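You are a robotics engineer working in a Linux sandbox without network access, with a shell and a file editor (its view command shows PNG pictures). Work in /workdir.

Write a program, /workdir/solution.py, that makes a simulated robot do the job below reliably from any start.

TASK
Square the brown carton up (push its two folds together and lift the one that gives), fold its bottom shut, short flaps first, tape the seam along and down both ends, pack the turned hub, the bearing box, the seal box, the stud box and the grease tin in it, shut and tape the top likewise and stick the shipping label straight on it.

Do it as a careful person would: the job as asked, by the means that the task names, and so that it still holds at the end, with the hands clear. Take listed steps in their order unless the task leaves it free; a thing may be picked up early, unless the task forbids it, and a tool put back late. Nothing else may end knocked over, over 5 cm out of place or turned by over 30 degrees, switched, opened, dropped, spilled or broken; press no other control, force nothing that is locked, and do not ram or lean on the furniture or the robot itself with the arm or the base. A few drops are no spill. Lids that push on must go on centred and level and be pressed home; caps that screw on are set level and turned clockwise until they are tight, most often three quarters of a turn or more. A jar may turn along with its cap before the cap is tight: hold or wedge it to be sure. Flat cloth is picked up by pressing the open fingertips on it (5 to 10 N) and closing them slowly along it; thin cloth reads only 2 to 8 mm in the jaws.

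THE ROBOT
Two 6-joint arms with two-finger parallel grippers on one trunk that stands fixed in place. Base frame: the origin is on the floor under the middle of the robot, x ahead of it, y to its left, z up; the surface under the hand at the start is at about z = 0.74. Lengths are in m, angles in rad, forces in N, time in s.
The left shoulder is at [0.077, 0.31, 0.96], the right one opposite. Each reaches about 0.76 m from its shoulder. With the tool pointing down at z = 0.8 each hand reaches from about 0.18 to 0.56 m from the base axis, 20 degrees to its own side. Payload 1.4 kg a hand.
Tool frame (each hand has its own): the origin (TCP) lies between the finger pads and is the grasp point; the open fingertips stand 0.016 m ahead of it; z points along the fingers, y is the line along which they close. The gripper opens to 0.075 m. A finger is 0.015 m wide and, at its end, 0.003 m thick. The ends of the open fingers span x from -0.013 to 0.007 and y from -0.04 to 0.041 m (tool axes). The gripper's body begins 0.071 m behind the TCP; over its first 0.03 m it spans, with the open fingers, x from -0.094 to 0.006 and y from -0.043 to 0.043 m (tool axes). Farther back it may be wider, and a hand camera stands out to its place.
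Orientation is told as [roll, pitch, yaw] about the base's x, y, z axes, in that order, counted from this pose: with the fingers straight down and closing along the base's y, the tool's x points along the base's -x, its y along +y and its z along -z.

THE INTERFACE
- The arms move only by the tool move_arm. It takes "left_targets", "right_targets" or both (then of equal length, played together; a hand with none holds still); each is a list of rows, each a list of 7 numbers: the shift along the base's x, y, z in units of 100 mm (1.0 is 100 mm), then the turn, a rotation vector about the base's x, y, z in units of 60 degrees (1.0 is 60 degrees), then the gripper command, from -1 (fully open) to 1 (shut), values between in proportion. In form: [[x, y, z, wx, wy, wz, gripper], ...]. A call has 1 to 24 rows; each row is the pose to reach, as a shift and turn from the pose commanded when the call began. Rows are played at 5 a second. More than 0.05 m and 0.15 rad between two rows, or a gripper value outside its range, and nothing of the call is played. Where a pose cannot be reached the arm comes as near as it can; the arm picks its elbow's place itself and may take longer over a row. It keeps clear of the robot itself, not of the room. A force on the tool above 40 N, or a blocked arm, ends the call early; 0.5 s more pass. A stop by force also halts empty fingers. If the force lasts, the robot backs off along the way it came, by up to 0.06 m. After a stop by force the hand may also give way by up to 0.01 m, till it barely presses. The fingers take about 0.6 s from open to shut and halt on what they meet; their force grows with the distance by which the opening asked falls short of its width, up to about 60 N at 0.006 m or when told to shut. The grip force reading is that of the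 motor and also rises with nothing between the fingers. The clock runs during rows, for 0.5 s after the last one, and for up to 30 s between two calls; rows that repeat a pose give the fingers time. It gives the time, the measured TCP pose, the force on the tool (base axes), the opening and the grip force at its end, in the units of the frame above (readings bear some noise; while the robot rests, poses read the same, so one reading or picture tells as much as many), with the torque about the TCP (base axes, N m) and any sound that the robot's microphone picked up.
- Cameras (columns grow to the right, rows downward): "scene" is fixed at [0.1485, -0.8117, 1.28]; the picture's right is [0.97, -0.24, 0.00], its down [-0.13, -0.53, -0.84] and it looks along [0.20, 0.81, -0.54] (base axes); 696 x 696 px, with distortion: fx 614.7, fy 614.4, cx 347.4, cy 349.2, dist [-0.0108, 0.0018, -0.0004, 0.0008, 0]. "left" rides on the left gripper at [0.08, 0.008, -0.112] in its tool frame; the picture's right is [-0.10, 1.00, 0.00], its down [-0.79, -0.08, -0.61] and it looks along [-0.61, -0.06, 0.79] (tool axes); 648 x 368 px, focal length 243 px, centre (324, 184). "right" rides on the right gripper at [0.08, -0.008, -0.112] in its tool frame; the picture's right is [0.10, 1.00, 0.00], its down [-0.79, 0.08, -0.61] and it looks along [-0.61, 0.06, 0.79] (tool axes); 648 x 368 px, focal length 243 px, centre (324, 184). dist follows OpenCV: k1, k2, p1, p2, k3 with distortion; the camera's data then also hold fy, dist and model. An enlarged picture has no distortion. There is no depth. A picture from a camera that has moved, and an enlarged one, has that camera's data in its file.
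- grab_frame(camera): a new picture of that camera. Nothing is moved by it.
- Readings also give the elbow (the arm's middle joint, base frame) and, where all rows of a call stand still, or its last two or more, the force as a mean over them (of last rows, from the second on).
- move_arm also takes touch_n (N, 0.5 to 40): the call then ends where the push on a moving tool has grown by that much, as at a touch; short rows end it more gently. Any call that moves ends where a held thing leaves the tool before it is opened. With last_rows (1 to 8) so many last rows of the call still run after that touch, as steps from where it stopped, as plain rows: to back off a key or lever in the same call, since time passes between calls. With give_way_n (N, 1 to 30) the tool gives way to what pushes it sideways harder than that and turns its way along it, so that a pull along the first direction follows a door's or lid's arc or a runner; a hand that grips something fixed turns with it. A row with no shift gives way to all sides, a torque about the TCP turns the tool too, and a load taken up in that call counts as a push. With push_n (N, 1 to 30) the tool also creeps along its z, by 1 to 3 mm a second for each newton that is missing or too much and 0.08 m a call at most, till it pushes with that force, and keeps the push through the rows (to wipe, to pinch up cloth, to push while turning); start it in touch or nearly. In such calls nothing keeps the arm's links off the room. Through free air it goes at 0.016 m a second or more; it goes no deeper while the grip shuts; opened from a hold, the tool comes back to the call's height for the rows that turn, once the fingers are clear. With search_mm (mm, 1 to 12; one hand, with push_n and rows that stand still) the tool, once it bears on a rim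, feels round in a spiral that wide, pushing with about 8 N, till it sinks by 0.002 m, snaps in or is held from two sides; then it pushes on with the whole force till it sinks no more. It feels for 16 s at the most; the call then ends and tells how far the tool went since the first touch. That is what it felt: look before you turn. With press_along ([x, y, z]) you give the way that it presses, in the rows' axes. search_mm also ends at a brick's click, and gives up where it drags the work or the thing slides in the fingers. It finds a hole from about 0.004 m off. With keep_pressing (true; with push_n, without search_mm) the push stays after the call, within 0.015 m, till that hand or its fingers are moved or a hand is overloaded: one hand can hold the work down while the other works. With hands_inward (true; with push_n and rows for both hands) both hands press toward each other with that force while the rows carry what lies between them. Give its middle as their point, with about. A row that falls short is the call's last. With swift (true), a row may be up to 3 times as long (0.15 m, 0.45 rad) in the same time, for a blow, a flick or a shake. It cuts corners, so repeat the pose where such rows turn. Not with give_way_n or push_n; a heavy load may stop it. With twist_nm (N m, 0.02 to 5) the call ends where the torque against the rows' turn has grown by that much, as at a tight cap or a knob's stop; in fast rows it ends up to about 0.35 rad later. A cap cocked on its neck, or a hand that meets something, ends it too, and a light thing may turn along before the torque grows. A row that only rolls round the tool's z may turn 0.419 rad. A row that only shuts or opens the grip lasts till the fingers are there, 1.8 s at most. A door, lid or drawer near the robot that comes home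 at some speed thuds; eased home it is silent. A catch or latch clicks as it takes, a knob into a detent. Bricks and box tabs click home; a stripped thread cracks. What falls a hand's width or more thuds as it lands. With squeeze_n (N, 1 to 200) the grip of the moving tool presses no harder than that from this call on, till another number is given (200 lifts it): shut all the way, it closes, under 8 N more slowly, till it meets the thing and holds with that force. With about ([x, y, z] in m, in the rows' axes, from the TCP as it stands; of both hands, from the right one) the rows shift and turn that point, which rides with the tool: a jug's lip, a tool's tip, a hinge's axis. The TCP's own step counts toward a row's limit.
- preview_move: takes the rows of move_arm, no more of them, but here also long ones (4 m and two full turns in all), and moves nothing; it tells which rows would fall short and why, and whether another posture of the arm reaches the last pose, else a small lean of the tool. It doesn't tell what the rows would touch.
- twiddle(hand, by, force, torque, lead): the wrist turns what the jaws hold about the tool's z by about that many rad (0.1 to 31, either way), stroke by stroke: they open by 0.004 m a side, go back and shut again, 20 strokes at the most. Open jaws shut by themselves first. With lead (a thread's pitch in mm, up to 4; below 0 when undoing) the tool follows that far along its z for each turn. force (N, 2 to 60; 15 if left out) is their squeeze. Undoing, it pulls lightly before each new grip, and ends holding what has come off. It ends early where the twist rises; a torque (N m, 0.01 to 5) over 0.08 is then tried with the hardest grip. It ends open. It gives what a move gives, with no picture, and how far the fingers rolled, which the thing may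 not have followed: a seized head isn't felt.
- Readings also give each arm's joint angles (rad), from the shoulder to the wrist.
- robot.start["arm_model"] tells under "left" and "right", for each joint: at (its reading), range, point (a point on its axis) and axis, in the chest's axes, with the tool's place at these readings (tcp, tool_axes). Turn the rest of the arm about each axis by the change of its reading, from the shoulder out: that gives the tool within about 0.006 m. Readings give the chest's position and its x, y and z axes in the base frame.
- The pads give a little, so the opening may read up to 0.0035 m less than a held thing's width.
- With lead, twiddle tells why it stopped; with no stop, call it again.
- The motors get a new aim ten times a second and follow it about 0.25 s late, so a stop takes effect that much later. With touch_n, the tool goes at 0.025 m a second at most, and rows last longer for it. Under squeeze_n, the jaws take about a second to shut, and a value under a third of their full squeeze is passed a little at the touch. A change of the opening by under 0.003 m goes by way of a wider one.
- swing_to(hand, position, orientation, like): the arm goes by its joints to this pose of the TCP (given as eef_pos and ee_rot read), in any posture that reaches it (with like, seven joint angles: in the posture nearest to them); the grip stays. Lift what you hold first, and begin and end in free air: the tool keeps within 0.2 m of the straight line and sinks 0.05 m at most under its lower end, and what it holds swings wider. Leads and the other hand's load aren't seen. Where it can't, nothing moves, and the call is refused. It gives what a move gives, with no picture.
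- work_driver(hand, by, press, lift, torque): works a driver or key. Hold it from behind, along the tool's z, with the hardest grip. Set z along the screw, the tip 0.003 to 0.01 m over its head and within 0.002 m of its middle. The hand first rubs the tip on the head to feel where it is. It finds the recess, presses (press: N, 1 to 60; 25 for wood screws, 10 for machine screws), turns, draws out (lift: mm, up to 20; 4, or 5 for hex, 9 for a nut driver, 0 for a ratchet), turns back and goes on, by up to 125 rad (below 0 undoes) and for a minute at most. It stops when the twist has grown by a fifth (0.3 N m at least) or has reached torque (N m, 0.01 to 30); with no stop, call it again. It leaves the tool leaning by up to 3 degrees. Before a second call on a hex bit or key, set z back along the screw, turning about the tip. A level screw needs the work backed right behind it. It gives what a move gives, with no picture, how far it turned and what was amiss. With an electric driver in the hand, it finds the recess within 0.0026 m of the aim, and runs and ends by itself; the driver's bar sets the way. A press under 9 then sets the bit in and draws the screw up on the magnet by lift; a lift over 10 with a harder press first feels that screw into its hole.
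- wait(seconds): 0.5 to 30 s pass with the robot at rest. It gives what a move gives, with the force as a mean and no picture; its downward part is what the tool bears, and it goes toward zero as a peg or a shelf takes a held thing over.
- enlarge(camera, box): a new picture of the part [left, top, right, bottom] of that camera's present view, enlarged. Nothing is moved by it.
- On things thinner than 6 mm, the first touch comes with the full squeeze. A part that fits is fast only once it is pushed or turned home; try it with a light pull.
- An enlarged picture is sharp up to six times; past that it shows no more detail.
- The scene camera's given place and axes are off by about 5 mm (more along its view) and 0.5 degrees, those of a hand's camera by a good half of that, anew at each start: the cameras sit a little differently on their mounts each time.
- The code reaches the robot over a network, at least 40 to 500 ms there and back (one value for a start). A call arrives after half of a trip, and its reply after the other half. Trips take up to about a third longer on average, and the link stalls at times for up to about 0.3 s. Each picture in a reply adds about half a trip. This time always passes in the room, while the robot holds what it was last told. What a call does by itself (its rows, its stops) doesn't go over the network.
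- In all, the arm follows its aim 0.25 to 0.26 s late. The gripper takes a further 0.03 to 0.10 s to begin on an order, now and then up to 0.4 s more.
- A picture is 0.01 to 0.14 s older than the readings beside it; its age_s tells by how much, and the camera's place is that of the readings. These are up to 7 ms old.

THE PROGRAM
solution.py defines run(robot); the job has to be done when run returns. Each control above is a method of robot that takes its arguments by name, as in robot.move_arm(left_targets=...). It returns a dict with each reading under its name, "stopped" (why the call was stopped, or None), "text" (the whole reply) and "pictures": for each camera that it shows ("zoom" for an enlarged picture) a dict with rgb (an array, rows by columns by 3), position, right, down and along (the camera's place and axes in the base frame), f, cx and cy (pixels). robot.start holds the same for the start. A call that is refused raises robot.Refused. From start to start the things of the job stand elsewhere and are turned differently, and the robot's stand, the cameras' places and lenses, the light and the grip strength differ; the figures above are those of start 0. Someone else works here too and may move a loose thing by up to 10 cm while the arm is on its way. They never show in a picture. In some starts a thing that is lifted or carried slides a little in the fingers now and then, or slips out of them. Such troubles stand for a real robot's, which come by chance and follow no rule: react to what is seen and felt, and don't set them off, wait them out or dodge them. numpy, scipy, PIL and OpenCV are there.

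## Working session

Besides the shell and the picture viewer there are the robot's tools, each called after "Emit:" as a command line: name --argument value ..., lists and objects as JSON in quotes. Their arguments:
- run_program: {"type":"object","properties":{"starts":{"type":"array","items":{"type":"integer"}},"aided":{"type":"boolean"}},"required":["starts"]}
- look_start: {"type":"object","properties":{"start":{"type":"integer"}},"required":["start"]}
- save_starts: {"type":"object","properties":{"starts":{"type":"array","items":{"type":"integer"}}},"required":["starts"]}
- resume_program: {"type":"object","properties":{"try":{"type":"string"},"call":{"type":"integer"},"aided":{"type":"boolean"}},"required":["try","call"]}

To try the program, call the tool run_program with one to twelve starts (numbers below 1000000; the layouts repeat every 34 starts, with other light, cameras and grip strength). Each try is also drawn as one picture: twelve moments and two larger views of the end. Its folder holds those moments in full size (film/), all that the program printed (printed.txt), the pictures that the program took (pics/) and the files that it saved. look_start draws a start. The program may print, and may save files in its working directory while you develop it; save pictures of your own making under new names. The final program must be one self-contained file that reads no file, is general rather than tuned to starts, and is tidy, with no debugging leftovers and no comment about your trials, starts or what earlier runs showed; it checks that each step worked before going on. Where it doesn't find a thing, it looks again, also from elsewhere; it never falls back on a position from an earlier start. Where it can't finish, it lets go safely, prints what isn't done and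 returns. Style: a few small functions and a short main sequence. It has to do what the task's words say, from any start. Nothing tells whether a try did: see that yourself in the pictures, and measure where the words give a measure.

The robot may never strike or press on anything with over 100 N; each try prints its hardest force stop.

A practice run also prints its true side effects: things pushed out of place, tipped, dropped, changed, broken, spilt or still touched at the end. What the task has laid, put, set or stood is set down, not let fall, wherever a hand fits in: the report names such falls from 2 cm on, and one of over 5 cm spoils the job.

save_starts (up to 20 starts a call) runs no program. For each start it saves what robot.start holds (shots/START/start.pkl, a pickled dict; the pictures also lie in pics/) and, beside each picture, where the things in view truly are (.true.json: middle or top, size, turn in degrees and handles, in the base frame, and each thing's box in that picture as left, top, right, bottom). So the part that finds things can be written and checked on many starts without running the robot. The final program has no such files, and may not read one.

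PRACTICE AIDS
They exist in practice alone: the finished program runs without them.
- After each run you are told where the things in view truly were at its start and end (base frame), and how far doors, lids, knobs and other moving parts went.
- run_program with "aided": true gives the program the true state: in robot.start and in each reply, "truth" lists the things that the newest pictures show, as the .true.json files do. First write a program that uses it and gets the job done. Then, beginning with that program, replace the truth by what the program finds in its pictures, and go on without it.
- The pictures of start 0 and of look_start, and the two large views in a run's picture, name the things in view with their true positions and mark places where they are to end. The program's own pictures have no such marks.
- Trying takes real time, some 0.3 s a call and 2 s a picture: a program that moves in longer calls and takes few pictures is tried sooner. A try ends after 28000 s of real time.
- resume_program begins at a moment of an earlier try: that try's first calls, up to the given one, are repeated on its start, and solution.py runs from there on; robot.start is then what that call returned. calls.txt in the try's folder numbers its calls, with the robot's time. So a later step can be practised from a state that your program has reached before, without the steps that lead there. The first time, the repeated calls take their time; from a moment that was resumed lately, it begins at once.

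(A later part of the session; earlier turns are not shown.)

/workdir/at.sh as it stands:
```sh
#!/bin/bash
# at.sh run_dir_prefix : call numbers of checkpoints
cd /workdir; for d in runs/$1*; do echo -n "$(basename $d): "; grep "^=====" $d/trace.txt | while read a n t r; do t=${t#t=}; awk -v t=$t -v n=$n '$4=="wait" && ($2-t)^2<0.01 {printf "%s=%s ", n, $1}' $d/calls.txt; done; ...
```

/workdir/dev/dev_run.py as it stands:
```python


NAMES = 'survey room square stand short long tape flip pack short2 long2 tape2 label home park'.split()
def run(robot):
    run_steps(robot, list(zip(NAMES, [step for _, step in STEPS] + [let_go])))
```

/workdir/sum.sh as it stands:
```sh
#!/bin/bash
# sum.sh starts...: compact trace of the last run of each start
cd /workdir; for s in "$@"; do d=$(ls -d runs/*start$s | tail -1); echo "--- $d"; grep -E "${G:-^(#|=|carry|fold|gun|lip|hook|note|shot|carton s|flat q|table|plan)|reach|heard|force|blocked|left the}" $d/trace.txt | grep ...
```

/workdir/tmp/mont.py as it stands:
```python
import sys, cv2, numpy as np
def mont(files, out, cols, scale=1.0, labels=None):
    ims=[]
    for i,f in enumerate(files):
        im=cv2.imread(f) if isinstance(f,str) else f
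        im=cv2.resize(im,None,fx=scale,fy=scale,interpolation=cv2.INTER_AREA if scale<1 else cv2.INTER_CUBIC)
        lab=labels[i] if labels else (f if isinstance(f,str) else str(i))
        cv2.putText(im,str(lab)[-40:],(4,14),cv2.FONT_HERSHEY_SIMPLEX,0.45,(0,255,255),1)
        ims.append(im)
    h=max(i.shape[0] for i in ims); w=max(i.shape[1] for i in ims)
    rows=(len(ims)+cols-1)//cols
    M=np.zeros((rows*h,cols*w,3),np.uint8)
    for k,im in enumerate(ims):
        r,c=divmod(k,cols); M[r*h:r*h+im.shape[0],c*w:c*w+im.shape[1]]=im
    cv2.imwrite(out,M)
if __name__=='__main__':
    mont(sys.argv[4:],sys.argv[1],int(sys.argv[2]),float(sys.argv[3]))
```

Emit:
run_program --starts '[75,68,70]' --aided true

```text
start 75: the program ran to its end; ended at 644 s after 428 calls; force stops 0; side effects: kit gun is still touched; picture: runs/059_start75/film.png
truly, at the start (base frame, m): brown carton middle [0.45, -0.125, 0.742], turned -90.0 degrees; turned hub middle [0.49, 0.199, 0.755], turned 74.0 degrees; brown carton inside top [0.41, -0.125, 0.818], turned -90.0 degrees; bearing box middle [0.346, 0.024, 0.75], turned 169.0 degrees; seal box middle [0.321, 0.172, 0.751], turned 34.0 degrees; stud box middle [0.478, 0.04, 0.754], turned -144.0 degrees; grease tin middle [0.338, 0.253, 0.753], turned -25.0 degrees; shipping label middle [0.568, 0.11, 0.815], turned -90.0 degrees; brown carton left bottom flap middle [0.37, -0.095, 0.748], turned to 0.0 degrees (shut 90.0, open 0.0); brown carton front bottom flap middle [0.366, -0.125, 0.742], turned to 0.0 degrees (shut 90.0, open 0.0); brown carton left wall middle [0.45, -0.095, 0.748], turned to 2.0 degrees (shut 90.0, open 0.0); brown carton back bottom flap middle [0.366, -0.275, 0.751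], turned to 0.0 degrees (shut 90.0, open 0.0); brown carton right bottom flap middle [0.37, -0.305, 0.744], turned to -0.0 degrees (shut 90.0, open 0.0); brown carton back wall middle [0.45, -0.275, 0.751], turned to 178.0 degrees (shut 90.0, open 0.0); brown carton left top flap middle [0.53, -0.095, 0.748], turned to 0.0 degrees (shut 90.0, open 0.0); brown carton right wall middle [0.45, -0.305, 0.744], turned to 2.0 degrees (shut 90.0, open 0.0)
truly, at the end (base frame, m): brown carton middle [0.389, -0.251, 0.861], turned -41.0 degrees; turned hub middle [0.49, 0.199, 0.755], turned 74.0 degrees; brown carton inside top [0.439, -0.193, 0.901], turned -41.0 degrees; bearing box middle [0.423, 0.124, 0.75], turned -90.0 degrees; seal box middle [0.321, 0.172, 0.751], turned 34.0 degrees; stud box middle [0.427, 0.298, 0.754], turned 0.0 degrees; grease tin middle [0.338, 0.253, 0.753], turned -25.0 degrees; red tape gun middle [0.604, -0.342, 1.079], turned 59.0 degrees; brown carton left bottom flap middle [0.389, -0.151, 0.903], turned to 90.8 degrees (shut 90.0, open 0.0); brown carton front bottom flap middle [0.409, -0.228, 0.93], turned to 53.2 degrees (shut 90.0, open 0.0); brown carton back bottom flap middle [0.475, -0.163, 0.93], turned to 53.3 degrees (shut 90.0, open 0.0); brown carton left wall middle [0.362, -0.125, 0.861], turned to 87.4 degrees (shut 90.0, open 0.0); brown carton back wall middle [0.495, -0.14, 0.861], turned to 92.6 degrees (shut 90.0, open 0.0); brown carton right bottom flap middle [0.495, -0.239, 0.904], turned to 88.9 degrees (shut 90.0, open 0.0); brown carton left top flap middle [0.362, -0.125, 0.782], turned to -0.0 degrees (shut 90.0, open 0.0); brown carton right wall middle [0.522, -0.266, 0.861], turned to 87.4 degrees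 (shut 90.0, open 0.0)
truly, parts that move: brown carton left bottom flap turns from 90 (shut) to 0 (open) degrees: 0 at the start, 0 to 151.4 on the way, 90.8 at the end; brown carton front bottom flap turns from 90 (shut) to 0 (open) degrees: 0 at the start, -0.1 to 90.3 on the way, 53.2 at the end; brown carton left wall turns from 90 (shut) to 0 (open) degrees: 2 at the start, 2 to 92.4 on the way, 87.4 at the end; brown carton back bottom flap turns from 90 (shut) to 0 (open) degrees: 0 at the start, -1.2 to 90.3 on the way, 53.3 at the end; brown carton right bottom flap turns from 90 (shut) to 0 (open) degrees: -0 at the start, -0 to 147.5 on the way, 88.9 at the end; brown carton back wall turns from 90 (shut) to 0 (open) degrees: 178 at the start, 45 to 178 on the way, 92.6 at the end; brown carton left top flap turns from 90 (shut) to 0 (open) degrees: 0 at the start, 0 to 0 on the way, -0 at the end; brown carton right wall turns from 90 (shut) to 0 (open) degrees: 2 at the start, 2 to 135 on the way, 87.4 at the end
FAIL tape Stuck('could not tape the seam')

start 68: the program ran to its end; ended at 680 s after 469 calls; force stops 0; side effects: none; picture: runs/059_start68/film.png
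truly, at the start (base frame, m): brown carton middle [0.311, -0.149, 0.742], turned -84.0 degrees; turned hub middle [0.426, 0.008, 0.755], turned 162.0 degrees; brown carton inside top [0.272, -0.153, 0.818], turned -84.0 degrees; bearing box middle [0.262, 0.051, 0.75], turned 85.0 degrees; seal box middle [0.43, 0.104, 0.751], turned -66.0 degrees; stud box middle [0.301, 0.24, 0.754], turned -14.0 degrees; grease tin middle [0.476, 0.254, 0.753], turned 0.0 degrees; shipping label middle [0.532, 0.104, 0.815], turned -76.0 degrees; brown carton front top flap middle [0.395, -0.141, 0.742], turned to 0.0 degrees (shut 90.0, open 0.0); brown carton left wall middle [0.308, -0.119, 0.748], turned to 2.0 degrees (shut 90.0, open 0.0); brown carton left top flap middle [0.388, -0.111, 0.748], turned to 0.0 degrees (shut 90.0, open 0.0); brown carton back wall middle [0.327, -0.298, 0.751], turned to 178.0 degrees (shut 90.0, open 0.0); brown carton back top flap middle [0.41, -0.29, 0.751], turned to 0.0 degrees (shut 90.0, open 0.0); brown carton left bottom flap middle [0.229, -0.128, 0.748], turned to 0.0 degrees (shut 90.0, open 0.0); brown carton front bottom flap middle [0.228, -0.158, 0.742], turned to 0.0 degrees (shut 90.0, open 0.0); brown carton right wall middle [0.33, -0.329, 0.744], turned to 2.0 degrees (shut 90.0, open 0.0)
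truly, at the end (base frame, m): brown carton middle [0.324, -0.117, 0.861], turned -54.0 degrees; turned hub middle [0.347, 0.323, 0.755], turned 172.0 degrees; brown carton inside top [0.386, -0.072, 0.901], turned -54.0 degrees; bearing box middle [0.277, 0.148, 0.75], turned -180.0 degrees; seal box middle [0.427, 0.172, 0.751], turned -90.0 degrees; stud box middle [0.301, 0.24, 0.754], turned -14.0 degrees; grease tin middle [0.476, 0.254, 0.753], turned 0.0 degrees; shipping label middle [0.532, 0.104, 0.815], turned -76.0 degrees; brown carton front bottom flap middle [0.355, -0.095, 0.907], turned to 90.3 degrees (shut 90.0, open 0.0); brown carton left bottom flap middle [0.347, -0.02, 0.902], turned to 91.1 degrees (shut 90.0, open 0.0); brown carton back bottom flap middle [0.421, -0.055, 0.907], turned to 90.2 degrees (shut 90.0, open 0.0); brown carton right bottom flap middle [0.43, -0.13, 0.903], turned to 90.3 degrees (shut 90.0, open 0.0); brown carton left wall middle [0.326, 0.012, 0.861], turned to 87.5 degrees (shut 90.0, open 0.0); brown carton back wall middle [0.453, -0.033, 0.861], turned to 92.5 degrees (shut 90.0, open 0.0); brown carton right wall middle [0.451, -0.162, 0.861], turned to 87.5 degrees (shut 90.0, open 0.0); brown carton front top flap middle [0.324, -0.117, 0.778], turned to 0.2 degrees (shut 90.0, open 0.0)
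truly, parts that move: brown carton front top flap turns from 90 (shut) to 0 (open) degrees: 0 at the start, -0.3 to 2.1 on the way, 0.2 at the end; brown carton left wall turns from 90 (shut) to 0 (open) degrees: 2 at the start, 2 to 92.4 on the way, 87.5 at the end; brown carton left top flap turns from 90 (shut) to 0 (open) degrees: 0 at the start, 0 to 0 on the way, 0 at the end; brown carton back wall turns from 90 (shut) to 0 (open) degrees: 178 at the start, 45 to 178 on the way, 92.5 at the end; brown carton back top flap turns from 90 (shut) to 0 (open) degrees: 0 at the start, 0 to 4.5 on the way, 1.7 at the end; brown carton left bottom flap turns from 90 (shut) to 0 (open) degrees: 0 at the start, 0 to 151.8 on the way, 91.1 at the end; brown carton front bottom flap turns from 90 (shut) to 0 (open) degrees: 0 at the start, -0.1 to 90.4 on the way, 90.3 at the end; brown carton right wall turns from 90 (shut) to 0 (open) degrees: 2 at the start, 2 to 135 on the way, 87.5 at the end
FAIL tape Stuck('the tape gun is not to be seen')

start 70: the program ran to its end; ended at 98 s after 51 calls; force stops 0; side effects: none; picture: runs/059_start70/film.png
truly, at the start (base frame, m): brown carton middle [0.491, -0.215, 0.742], turned -77.0 degrees; turned hub middle [0.625, 0.142, 0.755], turned -119.0 degrees; brown carton inside top [0.452, -0.224, 0.818], turned -77.0 degrees; bearing box middle [0.466, -0.032, 0.75], turned 54.0 degrees; seal box middle [0.521, 0.149, 0.751], turned -75.0 degrees; stud box middle [0.546, 0.028, 0.754], turned 88.0 degrees; grease tin middle [0.431, 0.195, 0.753], turned 161.0 degrees; shipping label middle [0.627, 0.012, 0.815], turned -91.0 degrees; brown carton left bottom flap middle [0.406, -0.204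, 0.748], turned to 0.0 degrees (shut 90.0, open 0.0); brown carton front bottom flap middle [0.409, -0.234, 0.742], turned to 0.0 degrees (shut 90.0, open 0.0); brown carton left wall middle [0.484, -0.186, 0.748], turned to 2.0 degrees (shut 90.0, open 0.0); brown carton back bottom flap middle [0.443, -0.38, 0.751], turned to 0.0 degrees (shut 90.0, open 0.0); brown carton right bottom flap middle [0.454, -0.409, 0.744], turned to -0.0 degrees (shut 90.0, open 0.0); brown carton back wall middle [0.525, -0.361, 0.751], turned to 178.0 degrees (shut 90.0, open 0.0); brown carton left top flap middle [0.562, -0.168, 0.748], turned to 0.0 degrees (shut 90.0, open 0.0); brown carton front top flap middle [0.573, -0.196, 0.742], turned to 0.0 degrees (shut 90.0, open 0.0)
truly, at the end (base frame, m): brown carton middle [0.491, -0.215, 0.742], turned -77.0 degrees; turned hub middle [0.625, 0.142, 0.755], turned -119.0 degrees; brown carton inside top [0.452, -0.224, 0.818], turned -77.0 degrees; bearing box middle [0.466, -0.032, 0.75], turned 54.0 degrees; seal box middle [0.521, 0.149, 0.751], turned -75.0 degrees; stud box middle [0.546, 0.028, 0.754], turned 88.0 degrees; grease tin middle [0.431, 0.195, 0.753], turned 161.0 degrees; shipping label middle [0.627, 0.012, 0.815], turned -91.0 degrees; brown carton left bottom flap middle [0.406, -0.204, 0.748], turned to 0.0 degrees (shut 90.0, open 0.0); brown carton front bottom flap middle [0.409, -0.234, 0.742], turned to 0.0 degrees (shut 90.0, open 0.0); brown carton left wall middle [0.484, -0.186, 0.748], turned to 2.0 degrees (shut 90.0, open 0.0); brown carton left top flap middle [0.562, -0.168, 0.748], turned to 0.0 degrees (shut 90.0, open 0.0); brown carton front top flap middle [0.573, -0.196, 0.742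], turned to 0.0 degrees (shut 90.0, open 0.0); label feeder middle [0.66, 0.011, 0.777], turned -91.0 degrees; brown carton back bottom flap middle [0.443, -0.38, 0.751], turned to 0.0 degrees (shut 90.0, open 0.0)
truly, parts that move: brown carton left bottom flap turns from 90 (shut) to 0 (open) degrees: 0 at the start, 0 to 0 on the way, 0 at the end; brown carton front bottom flap turns from 90 (shut) to 0 (open) degrees: 0 at the start, 0 to 0 on the way, 0 at the end; brown carton left wall turns from 90 (shut) to 0 (open) degrees: 2 at the start, 2 to 2 on the way, 2 at the end; brown carton back bottom flap turns from 90 (shut) to 0 (open) degrees: 0 at the start, 0 to 0 on the way, 0 at the end; brown carton right bottom flap turns from 90 (shut) to 0 (open) degrees: -0 at the start, -0 to -0 on the way, -0 at the end; brown carton back wall turns from 90 (shut) to 0 (open) degrees: 178 at the start, 178 to 178 on the way, 178 at the end; brown carton left top flap turns from 90 (shut) to 0 (open) degrees: 0 at the start, 0 to 0 on the way, 0 at the end; brown carton front top flap turns from 90 (shut) to 0 (open) degrees: 0 at the start, 0 to 0 on the way, 0 at the end
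FAIL survey Stuck('not all things of the job are to be seen')
```

```bash
cd /workdir; ./at.sh 059; G='^(=|note|plan|carton s|move)|leant' W=190 T=22 P=0 ./sum.sh 75 68;  G='.' T=16 P=0 ./sum.sh 70
```

```text
059_start68: room=18 square=140 stand=202 short=219 long=235 tape=276 
059_start70: 
059_start75: room=18 square=99 stand=160 short=179 long=195 tape=240 
--- runs/059_start75
===== stand t=240.00 cpu 15 18:52:13
===== short t=270.10 cpu 17 18:52:39
===== long t=297.30 cpu 18 18:53:05
note 21 6 r0.077
note 48 6 r0.074
note 74 6 r0.074
note 85 7 r0.073
note 26 6 r0.064
note 48 6 r0.069
note 67 6 r0.071
note 69 7 r0.069
note 70 9 r0.070
note 70 11 r0.071
note 70 12 r0.071
note 70 12 r0.071
note 70 12 r0.071
===== tape t=363.30 cpu 20 18:54:03
note tape the seam the long flaps do not go down
note tape the seam the long flaps do not go down
note tape the seam the long flaps do not go down
note tape the seam the long flaps do not go down
note FAIL tape Stuck('could not tape the seam') [('until', 1197)]
--- runs/059_start68
note 79 7 r0.066
note 86 8 r0.065
note 28 6 r0.067
note 50 6 r0.069
note 70 6 r0.070
note 86 7 r0.068
===== tape t=404.60 cpu 23 18:54:54
L t482 at 394,-25,925 e 14,11,-9 d 0,1,2 F 5,0,1 w0.0 c22/4  left row 5 (row 5: the arm would meet the other arm; short by 0.005 m and 0.0 rad) the left upper arm leant on something, up to 1
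L t483 at 397,-22,924 e 0,0,0 d 0,0,0 F -2,1,-1 w0.0 c8/5  the left upper arm leant on something, up to 9 N:
note tape the seam left hand out of reach, approached as far as the arm can
L t485 at 412,11,1007 e 2,1,-7 d 0,1,0 F 5,0,1 w0.0 c11/5  the left upper arm leant on something, up to 7 N:
R t488 at 298,16,984 e -4,-23,-13 d -9,-2,0 F -3,-8,-10 w21.9 c66/14  right row 6 (row 6: the arm would meet the other arm; short by 0.004 m and 0.0 rad) the left upper arm leant on somethin
R t488 at 292,22,971 e 0,0,0 d 0,0,0 F -1,-3,-3 w21.9 c17/3  the left upper arm leant on something, up to 7 N:
L t586 at 408,-16,931 e 28,20,-4 d 0,1,3 F 4,0,0 w0.0 c41/5  left row 4 (row 4: the arm would meet the other arm; short by 0.006 m and 0.0 rad) the left upper arm leant on something, up to 1
L t587 at 411,-13,930 e 0,0,0 d 0,0,0 F -2,1,-1 w0.0 c8/6  the left upper arm leant on something, up to 10 N:
note tape the seam left hand out of reach, approached as far as the arm can
L t589 at 426,20,1015 e 3,1,-4 d 0,0,0 F -3,1,-2 w0.0 c10/6  the left upper arm leant on something, up to 7 N:
R t592 at 297,29,996 e -5,-12,-4 d -6,-1,1 F -1,-3,-6 w21.6 c43/10  the left upper arm leant on something, up to 9 N:
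R t593 at 292,36,984 e 0,0,0 d 0,0,0 F -3,1,0 w21.6 c17/3  the left upper arm leant on something, up to 4 N:
note move the tape gun stopped in row 22 (right hand): the held thing left the tool; the commanded pose is now the measured one
carton sought q 0.47
note FAIL tape Stuck('the tape gun is not to be seen') [('until', 1191), ('step', 1660), ('take_gun', 1514), ('see_gun', 985), ('seek', 961)]
--- runs/059_start70
# red tape 0.597,-0.561,33 
# shipping 0.635,0.012,-92 err 8,0,-1
table [ 0.366 -0.92 ] [0.814 0.4  ]
find [ 0.55   0.025 89.754] score 0.77 q 0.75
# stud box 0.550,0.025,90 err 4,-3,2
find [ 0.526  0.15  15.108] score 0.81 q 0.96
# seal box 0.526,0.150,15 err 5,1,0
find [  0.47   -0.034 -36.923] score 0.64 q 0.90
# bearing  0.470,-0.034,-37 err 4,-2,-1
find [ 0.435  0.196 -7.093] score 0.99 q 0.91
# grease t 0.435,0.196,-7 err 4,1,-0
find [ 0.814 -0.178 -7.103] score 0.89 q 0.22
find [ 0.808 -0.113 -7.951] score 0.88 q 0.33
find [ 0.774 -0.248 -7.131] score 0.85 q 0.03
find [ 0.815 -0.196 -6.963] score 0.87 q 0.19
note FAIL survey Stuck('not all things of the job are to be seen') []
```

```bash
cd /workdir && grep -A75 "===== long" runs/059_start75/trace.txt | tail -62 | cut -c1-110 | grep -v "^carton q" | awk 'NR<=22 || NR>=30' | head -52; grep -B14 -A3 "held thing" runs/059_start68/trace.txt | cut -c1-130 | head -20;  grep -h "^plan" runs/059*/trace.txt
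```

```text
shot 239 down lbf=91 lw=87 rbf=88
L t315 at 338,-107,859 e 2,0,-2 d 0,0,0 F 2,-2,0 w59.9 c16/4 
R t315 at 546,-294,867 e 2,0,5 d 0,-1,0 F -1,2,0 w0.0 c5/1 
## 243 0.445,-0.205,-40 w86 [ 6 85 -2 89] err 3,0,-0 lbf=91 lw=87 rbf=88
fold [((45, 55, -20), 0.06), ((35, 45, 0), 0.06)]
R t320 at 369,-295,946 e 1,0,3 d 0,0,0 F 1,0,0 w0.0 c7/1 
L t326 at 514,-124,1019 e -1,-1,2 d 0,0,0 F -3,2,-2 w0.0 c6/1 
## 249 0.446,-0.205,-40 w86 [ 5 85 -3 89] err 3,1,-0 lbf=91 lw=87 rbf=88
L t328 at 512,-124,963 e -2,1,-2 d 1,0,0 F 0,0,1 w0.0 c10/2 
R t328 at 379,-285,938 e 1,0,3 d 0,0,0 F -2,-1,-1 w0.0 c7/1 
L t329 at 513,-125,967 e -1,0,2 d 0,0,0 F -3,0,-2 w0.0 c7/2 
R t329 at 377,-284,935 e -1,1,-1 d 0,0,0 F -1,-1,1 w0.0 c6/1 
L t330 at 514,-125,968 e 0,0,3 d 0,0,0 F -1,0,0 w0.0 c6/2 
L t330 at 515,-125,968 e 1,0,3 d 0,0,0 F 0,0,0 w0.0 c5/2 
L t332 at 498,-143,963 e 1,1,-8 d 0,1,0 F 2,2,0 w0.0 c25/3 
R t332 at 393,-265,934 e 0,1,-2 d 1,0,0 F 0,-3,1 w0.0 c8/2 
L t334 at 474,-177,982 e 1,-5,12 d -3,-1,-1 F 3,4,0 w0.0 c45/6 
R t334 at 394,-264,934 e 0,2,-1 d 1,0,0 F -2,-4,0 w0.0 c18/5 
note 21 6 r0.077
L t336 at 457,-197,960 e -4,-11,3 d -2,-1,-2 F 2,4,2 w0.0 c42/6 
R t336 at 394,-264,934 e 0,2,-1 d 1,0,0 F -4,-4,0 w0.0 c19/5 
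note 48 6 r0.074
R t341 at 380,-280,966 e 0,1,-2 d 0,0,0 F -1,0,0 w0.0 c4/1 
R t343 at 410,-244,968 e 0,2,-2 d 1,0,0 F -4,-4,-1 w0.0 c25/6 
L t343 at 436,-188,913 e -3,-14,3 d -2,-1,-2 F 2,3,10 w0.0 c96/16 
note 26 6 r0.064
R t345 at 425,-225,956 e 1,5,3 d 1,-1,0 F -3,-4,4 w0.0 c19/4 
L t345 at 437,-187,913 e -2,-13,3 d -2,-1,-2 F 2,1,12 w0.0 c97/16 
note 48 6 r0.069
R t346 at 434,-215,939 e -7,14,6 d 3,1,1 F -4,-1,8 w0.0 c25/4 
L t346 at 437,-187,913 e -2,-12,3 d -2,-1,-2 F 2,0,12 w0.0 c97/16 
note 67 6 r0.071
R t348 at 438,-215,936 e -15,19,24 d 5,1,0 F -6,-2,15 w0.0 c48/6 
L t348 at 440,-183,912 e 2,-9,2 d -2,-1,-1 F 0,2,10 w0.0 c96/16 
note 69 7 r0.069
R t349 at 439,-212,935 e -17,19,24 d 5,3,0 F -7,-2,17 w0.0 c54/7 
L t349 at 441,-182,912 e 3,-8,2 d -2,-1,-1 F 2,2,12 w0.0 c96/16 
note 70 9 r0.070
R t350 at 439,-212,935 e -18,19,24 d 5,3,0 F -6,-2,20 w0.0 c59/8 
L t350 at 441,-182,912 e 2,-7,1 d -2,-1,-1 F 2,4,10 w0.0 c96/16 
note 70 11 r0.071
R t351 at 439,-211,935 e -18,19,24 d 5,2,0 F -6,-2,20 w0.0 c61/8 
L t351 at 441,-182,912 e 2,-8,1 d -2,-1,-1 F 2,4,11 w0.0 c97/16 
note 70 12 r0.071
R t352 at 439,-211,935 e -18,19,24 d 5,2,0 F -6,-2,19 w0.0 c61/8 
L t352 at 441,-182,912 e 2,-8,1 d -2,-1,-1 F 1,3,11 w0.0 c97/16 
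note 70 12 r0.071
R t353 at 439,-211,935 e -18,19,24 d 5,3,0 F -6,-2,19 w0.0 c61/8 
L t353 at 441,-182,912 e 3,-7,2 d -2,-1,-1 F 3,3,11 w0.0 c97/16 
note 70 12 r0.071
shot 272 folded bbf=90 btf=11 fbf=64 lbf=91 lw=92 rbf=90
L t361 at 473,-174,997 e 1,-1,-7 d 0,0,0 F -1,2,-2 w0.0 c12/3 
R t585 at 312,32,927 e 1,2,5 d 0,0,0 F 0,-2,-5 w21.6 c27/5 
gun [-130.    2.   17.] [ 2. -1. -5.] 
L t586 at 408,-16,931 e 28,20,-4 d 0,1,3 F 4,0,0 w0.0 c41/5  left hand out of reach, approached as far as the arm can:row 4 (row 4
L t587 at 411,-13,930 e 0,0,0 d 0,0,0 F -2,1,-1 w0.0 c8/6  the left upper arm leant on something, up to 10 N:
note tape the seam left hand out of reach, approached as far as the arm can
L t589 at 426,20,1015 e 3,1,-4 d 0,0,0 F -3,1,-2 w0.0 c10/6  the left upper arm leant on something, up to 7 N:
L t590 at 426,21,1015 e 0,0,0 d 0,0,0 F 3,0,1 w0.0 c5/6 
R t592 at 297,29,996 e -5,-12,-4 d -6,-1,1 F -1,-3,-6 w21.6 c43/10  the left upper arm leant on something, up to 9 N:
R t593 at 292,36,984 e 0,0,0 d 0,0,0 F -3,1,0 w21.6 c17/3  the left upper arm leant on something, up to 4 N:
carton q 0.80
## 466 0.387,-0.077,-54 w87 [89 90 87 90] err 1,1,-0 bbf=90 fbf=90 lbf=91 lw=88 rbf=90
L t600 at 366,389,1023 e 1,2,1 d 0,0,1 F 0,0,0 w75.1 c4/7 
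L t601 at 361,363,1020 e 1,3,0 d 0,0,0 F -2,-1,0 w75.1 c5/7 
R t607 at 421,-307,951 e -4,1,1 d 0,0,0 F -3,1,-5 w21.6 c24/7  heard:snap
R t612 at 495,-681,886 e 27,38,48 d -3,-4,7 F 0,1,-1 w0.0 c45/8 stopped in row 22 (right hand): the held thing left the tool; the 
R t613 at 495,-682,885 e 0,0,0 d 0,0,0 F 0,-1,1 w0.0 c20/4 
note move the tape gun stopped in row 22 (right hand): the held thing left the tool; the commanded pose is now the measured one
L t615 at 348,366,1128 e 1,3,0 d 0,0,1 F 0,0,0 w75.1 c5/7 
R t617 at 294,-749,953 e 1,0,-5 d 1,0,0 F 0,0,0 w0.0 c21/4 
carton q 0.47
plan 0.41,-0.19,-90 e0.01 | 0.41,-0.17,-85 e0.06 | 0.38,-0.08,-58 e0.04 |
plan 0.43,-0.17,-90 e0.07 | 0.41,-0.17,-75 e0.06 | 0.44,-0.20,-42 e0.06 |
```

```bash
cd /workdir && grep -B1 -A14 "^note 48 6 r0.074" runs/059_start75/trace.txt | cut -c1-100 | head -12; ls runs/059_start68/pics | grep png | tail -24 | tr '\n' ' '; python3 tmp/mont.py tmp/a.png 3 0.62 runs/059_start75/pics/272_zoom.png runs/059_start68/pics/$(ls runs/059_start68/pics | grep scene.png | tail -1) runs/059_start70/pics/021_scene.png
```

```text
R t336 at 394,-264,934 e 0,2,-1 d 1,0,0 F -4,-4,0 w0.0 c19/5 
note 48 6 r0.074
L t338 at 438,-197,931 e -5,-8,-1 d -2,0,-1 F 1,1,2 w0.0 c42/6 
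R t338 at 394,-263,934 e 0,3,-1 d 1,0,0 F -2,-1,0 w0.0 c13/4 
note 74 6 r0.074
L t339 at 436,-192,917 e 2,-13,6 d -3,-1,-1 F 4,-4,8 w0.0 c61/10 
R t339 at 394,-262,934 e 0,3,-1 d 0,0,0 F 0,-1,0 w0.0 c5/2 
note 85 7 r0.073
L t341 at 438,-187,913 e 0,-12,2 d -2,-1,-1 F -1,-1,11 w0.0 c98/17 
R t341 at 380,-280,966 e 0,1,-2 d 0,0,0 F -1,0,0 w0.0 c4/1 
R t343 at 410,-244,968 e 0,2,-2 d 1,0,0 F -4,-4,-1 w0.0 c25/6 
L t343 at 436,-188,913 e -3,-14,3 d -2,-1,-2 F 2,3,10 w0.0 c96/16 
466_right.png 475_zoom.png 476_left.png 477_right.png 480_zoom.png 481_right.png 485_left.png 486_right.png 489_left.png 490_right.png 494_left.png 495_right.png 498_left.png 499_right.png 500_scene.png 503_left.png 504_right.png 507_left.png 508_right.png 511_left.png 512_right.png 515_left.png 516_right.png 517_scene.png 
```

View /workdir/tmp/a.png

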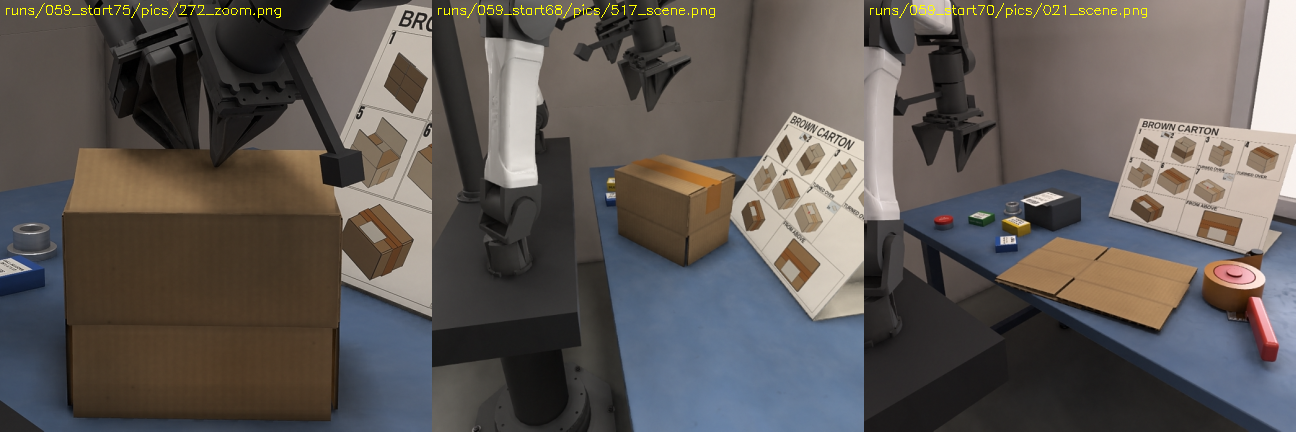

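```bash
cd /workdir && p=runs/059_start68/pics; python3 tmp/mont.py tmp/a.png 3 0.66 $p/477_right.png $p/481_right.png $p/486_right.png $p/490_right.png $p/504_right.png runs/059_start68/film/11*; grep -E "^(find|gun rest|# red|gun in)" runs/059_start68/trace.txt | tail -22 | cut -c1-110
```

```text
# red tape 0.316,-0.720,20 err -3,0,1
gun in hand q0.53 [ 4.023 -0.18   1.744] [ 0.369 -5.492  1.126] err [1. 2. 6.]
gun in hand q0.49 [2.07  1.759 6.088] [-0.286  2.797  0.612] err [ 2.  0. -1.]
gun in hand q0.46 [ 1.583 -1.928 -8.345] [0.145 0.346 0.544] err [2. 3. 8.]
find [ 0.315 -0.725 17.563] score 0.36 q 0.55
# red tape 0.315,-0.725,18 err -3,0,-0
find [ 0.315 -0.725 17.347] score 0.52 q 0.55
# red tape 0.315,-0.725,17 err -3,0,-1
gun in hand q0.56 [ 2.889 -0.31   1.727] [ 0.602 -4.562  1.744] err [1. 2. 7.]
gun in hand q0.43 [1.886 2.855 6.684] [-0.463  7.571 -0.572] err [ 2. -1. -0.]
find [ 0.456 -0.736 60.524] score 0.10 q 0.13
find [  0.382  -0.833 -25.69 ] score 0.09 q 0.03
find [ 0.432 -0.804 46.721] score 0.10 q 0.09
find [  0.377  -0.811 -27.648] score 0.08 q 0.05
find [ 0.447 -0.779 51.541] score 0.27 q 0.18
find [ 0.408 -0.801 71.674] score 0.26 q 0.08
find [ 0.449 -0.766 55.824] score 0.20 q 0.19
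find [  0.372  -0.755 -21.185] score 0.13 q 0.06
find [ 0.408 -0.821 65.172] score 0.30 q 0.06
find [ 0.446 -0.782 52.231] score 0.25 q 0.14
find [  0.381  -0.772 -32.115] score 0.13 q 0.07
find [ 0.366 -0.821 -2.34 ] score 0.13 q 0.05
```

View /workdir/tmp/a.png

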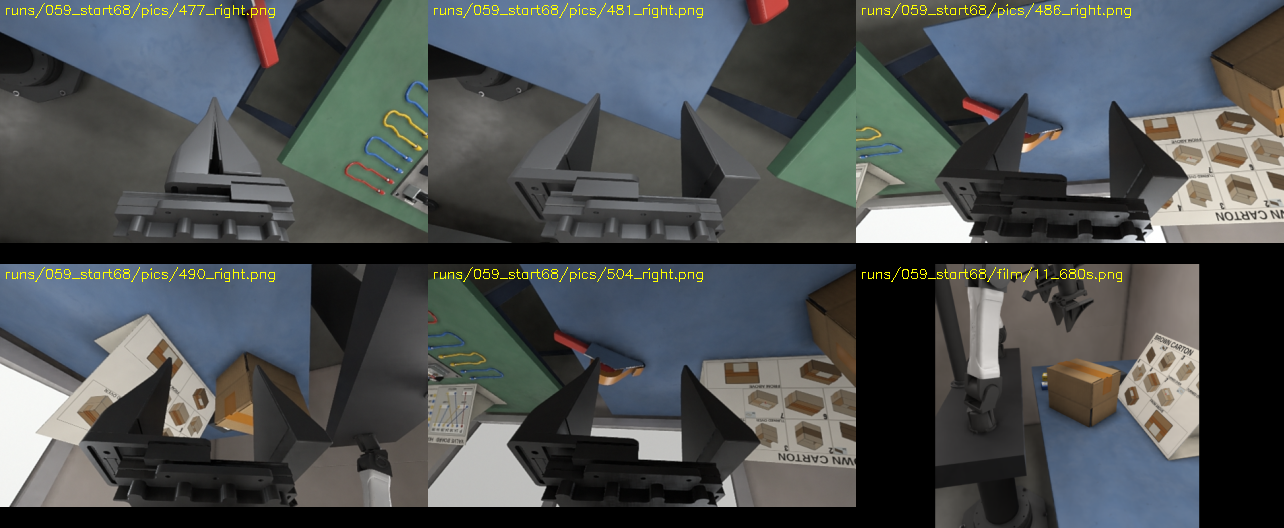

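```bash
cd /workdir && python3 - <<'E'
import cv2,numpy as np
p='runs/059_start68/pics/'
a=cv2.imread(p+'486_right.png')[110:260,140:360]; b=cv2.imread(p+'504_right.png')[70:220,160:380]
c=cv2.imread('runs/059_start68/film.png'); print(c.shape)
f=lambda x:(255*(cv2.resize(x[::-1,::-1],None,fx=3,fy=3,interpolation=cv2.INTER_CUBIC)/255.)**.75).astype(np.uint8)
cv2.imwrite('tmp/a.png',np.hstack([f(a),f(b)]))
E
ls runs/059_start68/film; sed -n '/^46[6-9] /,/^475 /p' runs/059_start68/calls.txt | head; ls runs/059_start68
```

```text
(1000, 1280, 3)
00_0s.png
01_33s.png
02_58s.png
03_94s.png
04_132s.png
05_178s.png
06_223s.png
07_315s.png
08_442s.png
09_581s.png
10_645s.png
11_680s.png
466 679.4 s move_arm
467 679.5 s grab_frame
468 679.7 s grab_frame
469 679.9 s grab_frame
calls.txt
film
film.png
pics
printed.txt
solution.py
start.pkl
trace.txt
views.pkl
```

View /workdir/tmp/a.png

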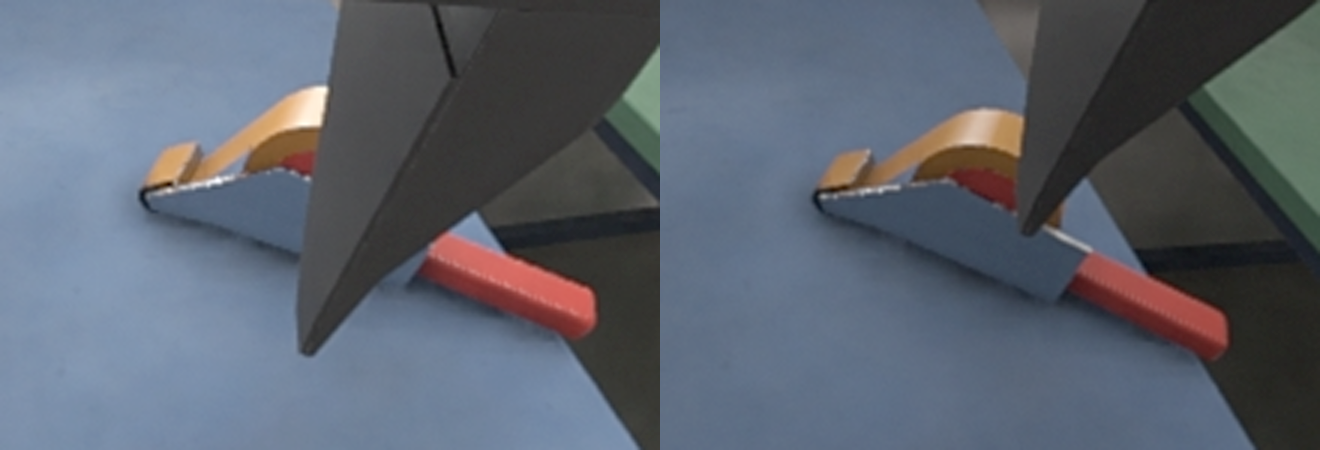

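```bash
cd /workdir && grep -A200 "^shot 272" runs/059_start75/trace.txt | grep -E "^(##|L |note|carton)" | cut -c1-120 | head -34
```

```text
L t361 at 473,-174,997 e 1,-1,-7 d 0,0,0 F -1,2,-2 w0.0 c12/3 
carton q 0.66
## 276 0.450,-0.195,-38 w85 [32 85 51 89] err 3,0,-0 bbf=53 fbf=38 lbf=91 lw=87 rbf=89
L t369 at 360,358,1020 e 0,-2,0 d -1,0,-1 F 2,0,1 w75.0 c2/3 
L t403 at 391,-146,995 e -1,2,0 d 0,0,0 F -2,5,-2 w75.0 c12/3 
carton q 0.74
## 299 0.453,-0.193,-37 w85 [30 85 52 90] err 5,3,1 bbf=53 fbf=38 lbf=91 lw=87 rbf=89
L t404 at 392,-148,995 e 1,0,0 d 0,0,0 F 1,-1,0 w75.0 c13/3 
L t407 at 386,-148,930 e -8,-1,-5 d 0,2,-1 F 0,-3,9 w56.1 c55/8 
L t409 at 383,-146,913 e -10,1,-11 d 1,2,0 F 0,1,10 w43.7 c76/12 
L t410 at 384,-147,913 e -9,0,1 d 0,2,-1 F 0,-1,15 w29.9 c86/12 
carton q 0.64
## 306 0.455,-0.186,-40 w86 [63 85 50 91] err 2,1,-0 bbf=53 fbf=90 lbf=91 lw=88 rbf=90
note tape the seam the long flaps do not go down
L t414 at 364,-132,1016 e 0,-1,2 d -1,0,0 F -1,1,-1 w29.6 c11/3 
carton q 0.82
## 312 0.445,-0.175,-44 w86 [48 86 50 93] err 3,1,-1 bbf=53 fbf=50 lbf=91 lw=87 rbf=89
L t422 at 360,361,1020 e 0,1,0 d 0,0,0 F 1,0,-1 w74.5 c2/3 
L t465 at 387,-124,995 e -3,0,1 d 0,0,0 F 1,0,0 w74.5 c9/3 
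carton q 0.78
## 348 0.446,-0.174,-44 w86 [47 86 50 92] err 3,3,-1 bbf=53 fbf=50 lbf=91 lw=87 rbf=89
L t466 at 389,-125,996 e -1,-2,2 d 0,0,0 F 0,2,-1 w74.5 c7/3 
L t467 at 391,-122,993 e 1,1,-2 d 0,0,0 F 1,-2,1 w74.5 c10/3 
L t468 at 391,-123,992 e 1,0,-2 d 0,0,0 F 0,-2,0 w74.5 c11/3 
L t471 at 387,-115,923 e -4,7,-12 d 2,1,0 F 2,-3,8 w55.8 c48/7 
L t473 at 384,-113,913 e -7,9,-11 d 2,2,0 F -1,0,11 w43.4 c74/11 
L t474 at 383,-116,912 e -9,6,0 d 1,2,0 F -2,4,15 w31.1 c84/12 
carton q 0.72
## 357 0.446,-0.172,-45 w86 [90 86 73 92] err 3,2,-1 bbf=90 fbf=90 lbf=91 lw=87 rbf=90
note tape the seam the long flaps do not go down
L t478 at 367,-98,1012 e 2,1,-2 d 0,0,0 F -1,0,-1 w30.6 c11/3 
carton q 0.81
## 362 0.448,-0.173,-44 w86 [49 77 50 91] err 3,2,-0 bbf=53 fbf=53 lbf=91 lw=87 rbf=89
L t486 at 359,361,1019 e -1,1,-1 d 0,0,0 F -2,-1,-2 w75.1 c3/3 
```

```bash
cd /workdir; ls; wc -l dev/*.py dev_run.py 2>/dev/null; cat mk.sh; cat sum.sh; cat at.sh
```

```text
__pycache__
at.sh
ckpt
dev
last.sh
mk.sh
old
pics
runs
shots
solution.py
start0
sum.sh
tmp
   315 dev/box.py
   275 dev/core.py
    82 dev/dbg.py
     5 dev/dev_run.py
    35 dev/e.py
    15 dev/e1.py
    13 dev/e2.py
    55 dev/e3.py
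    19 dev/e_cal.py
    37 dev/e_long.py
    22 dev/e_prev.py
    24 dev/e_short.py
     6 dev/e_sq.py
    17 dev/e_survey.py
     8 dev/exp1.py
   229 dev/eyes.py
   179 dev/goods.py
    19 dev/ik.py
    87 dev/label.py
   147 dev/look.py
    46 dev/main.py
    81 dev/plan.py
   181 dev/rig.py
   142 dev/see.py
   101 dev/shapes.py
    74 dev/st.py
   193 dev/tape.py
    50 dev/truth.py
    18 dev/util.py
  2475 total
#!/bin/bash
# usage: mk.sh [main part]  (dev build; default dev_run.py)
cd /workdir/dev; cat core.py eyes.py rig.py shapes.py look.py see.py dbg.py box.py tape.py goods.py label.py plan.py main.py ${1:-dev_run.py} > ../solution.py; python3 -m py_compile ../solution.py && python3 -m pyflakes ../solution.py 2>/dev/null | grep undefined; date
#!/bin/bash
# sum.sh starts...: compact trace of the last run of each start
cd /workdir; for s in "$@"; do d=$(ls -d runs/*start$s | tail -1); echo "--- $d"; grep -E "${G:-^(#|=|carry|fold|gun|lip|hook|note|shot|carton s|flat q|table|plan)|reach|heard|force|blocked|left the}" $d/trace.txt | grep -vE "${V:-^$}" | sed -E 's/hand out of reach, approached as far as the arm can://; s/np.float64//g' | cut -c1-${W:-150} | tail -${T:-200}; tail -${P:-3} $d/printed.txt | cut -c1-200; done
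#!/bin/bash
# at.sh run_dir_prefix : call numbers of checkpoints
cd /workdir; for d in runs/$1*; do echo -n "$(basename $d): "; grep "^=====" $d/trace.txt | while read a n t r; do t=${t#t=}; awk -v t=$t -v n=$n '$4=="wait" && ($2-t)^2<0.01 {printf "%s=%s ", n, $1}' $d/calls.txt; done; echo; done
```

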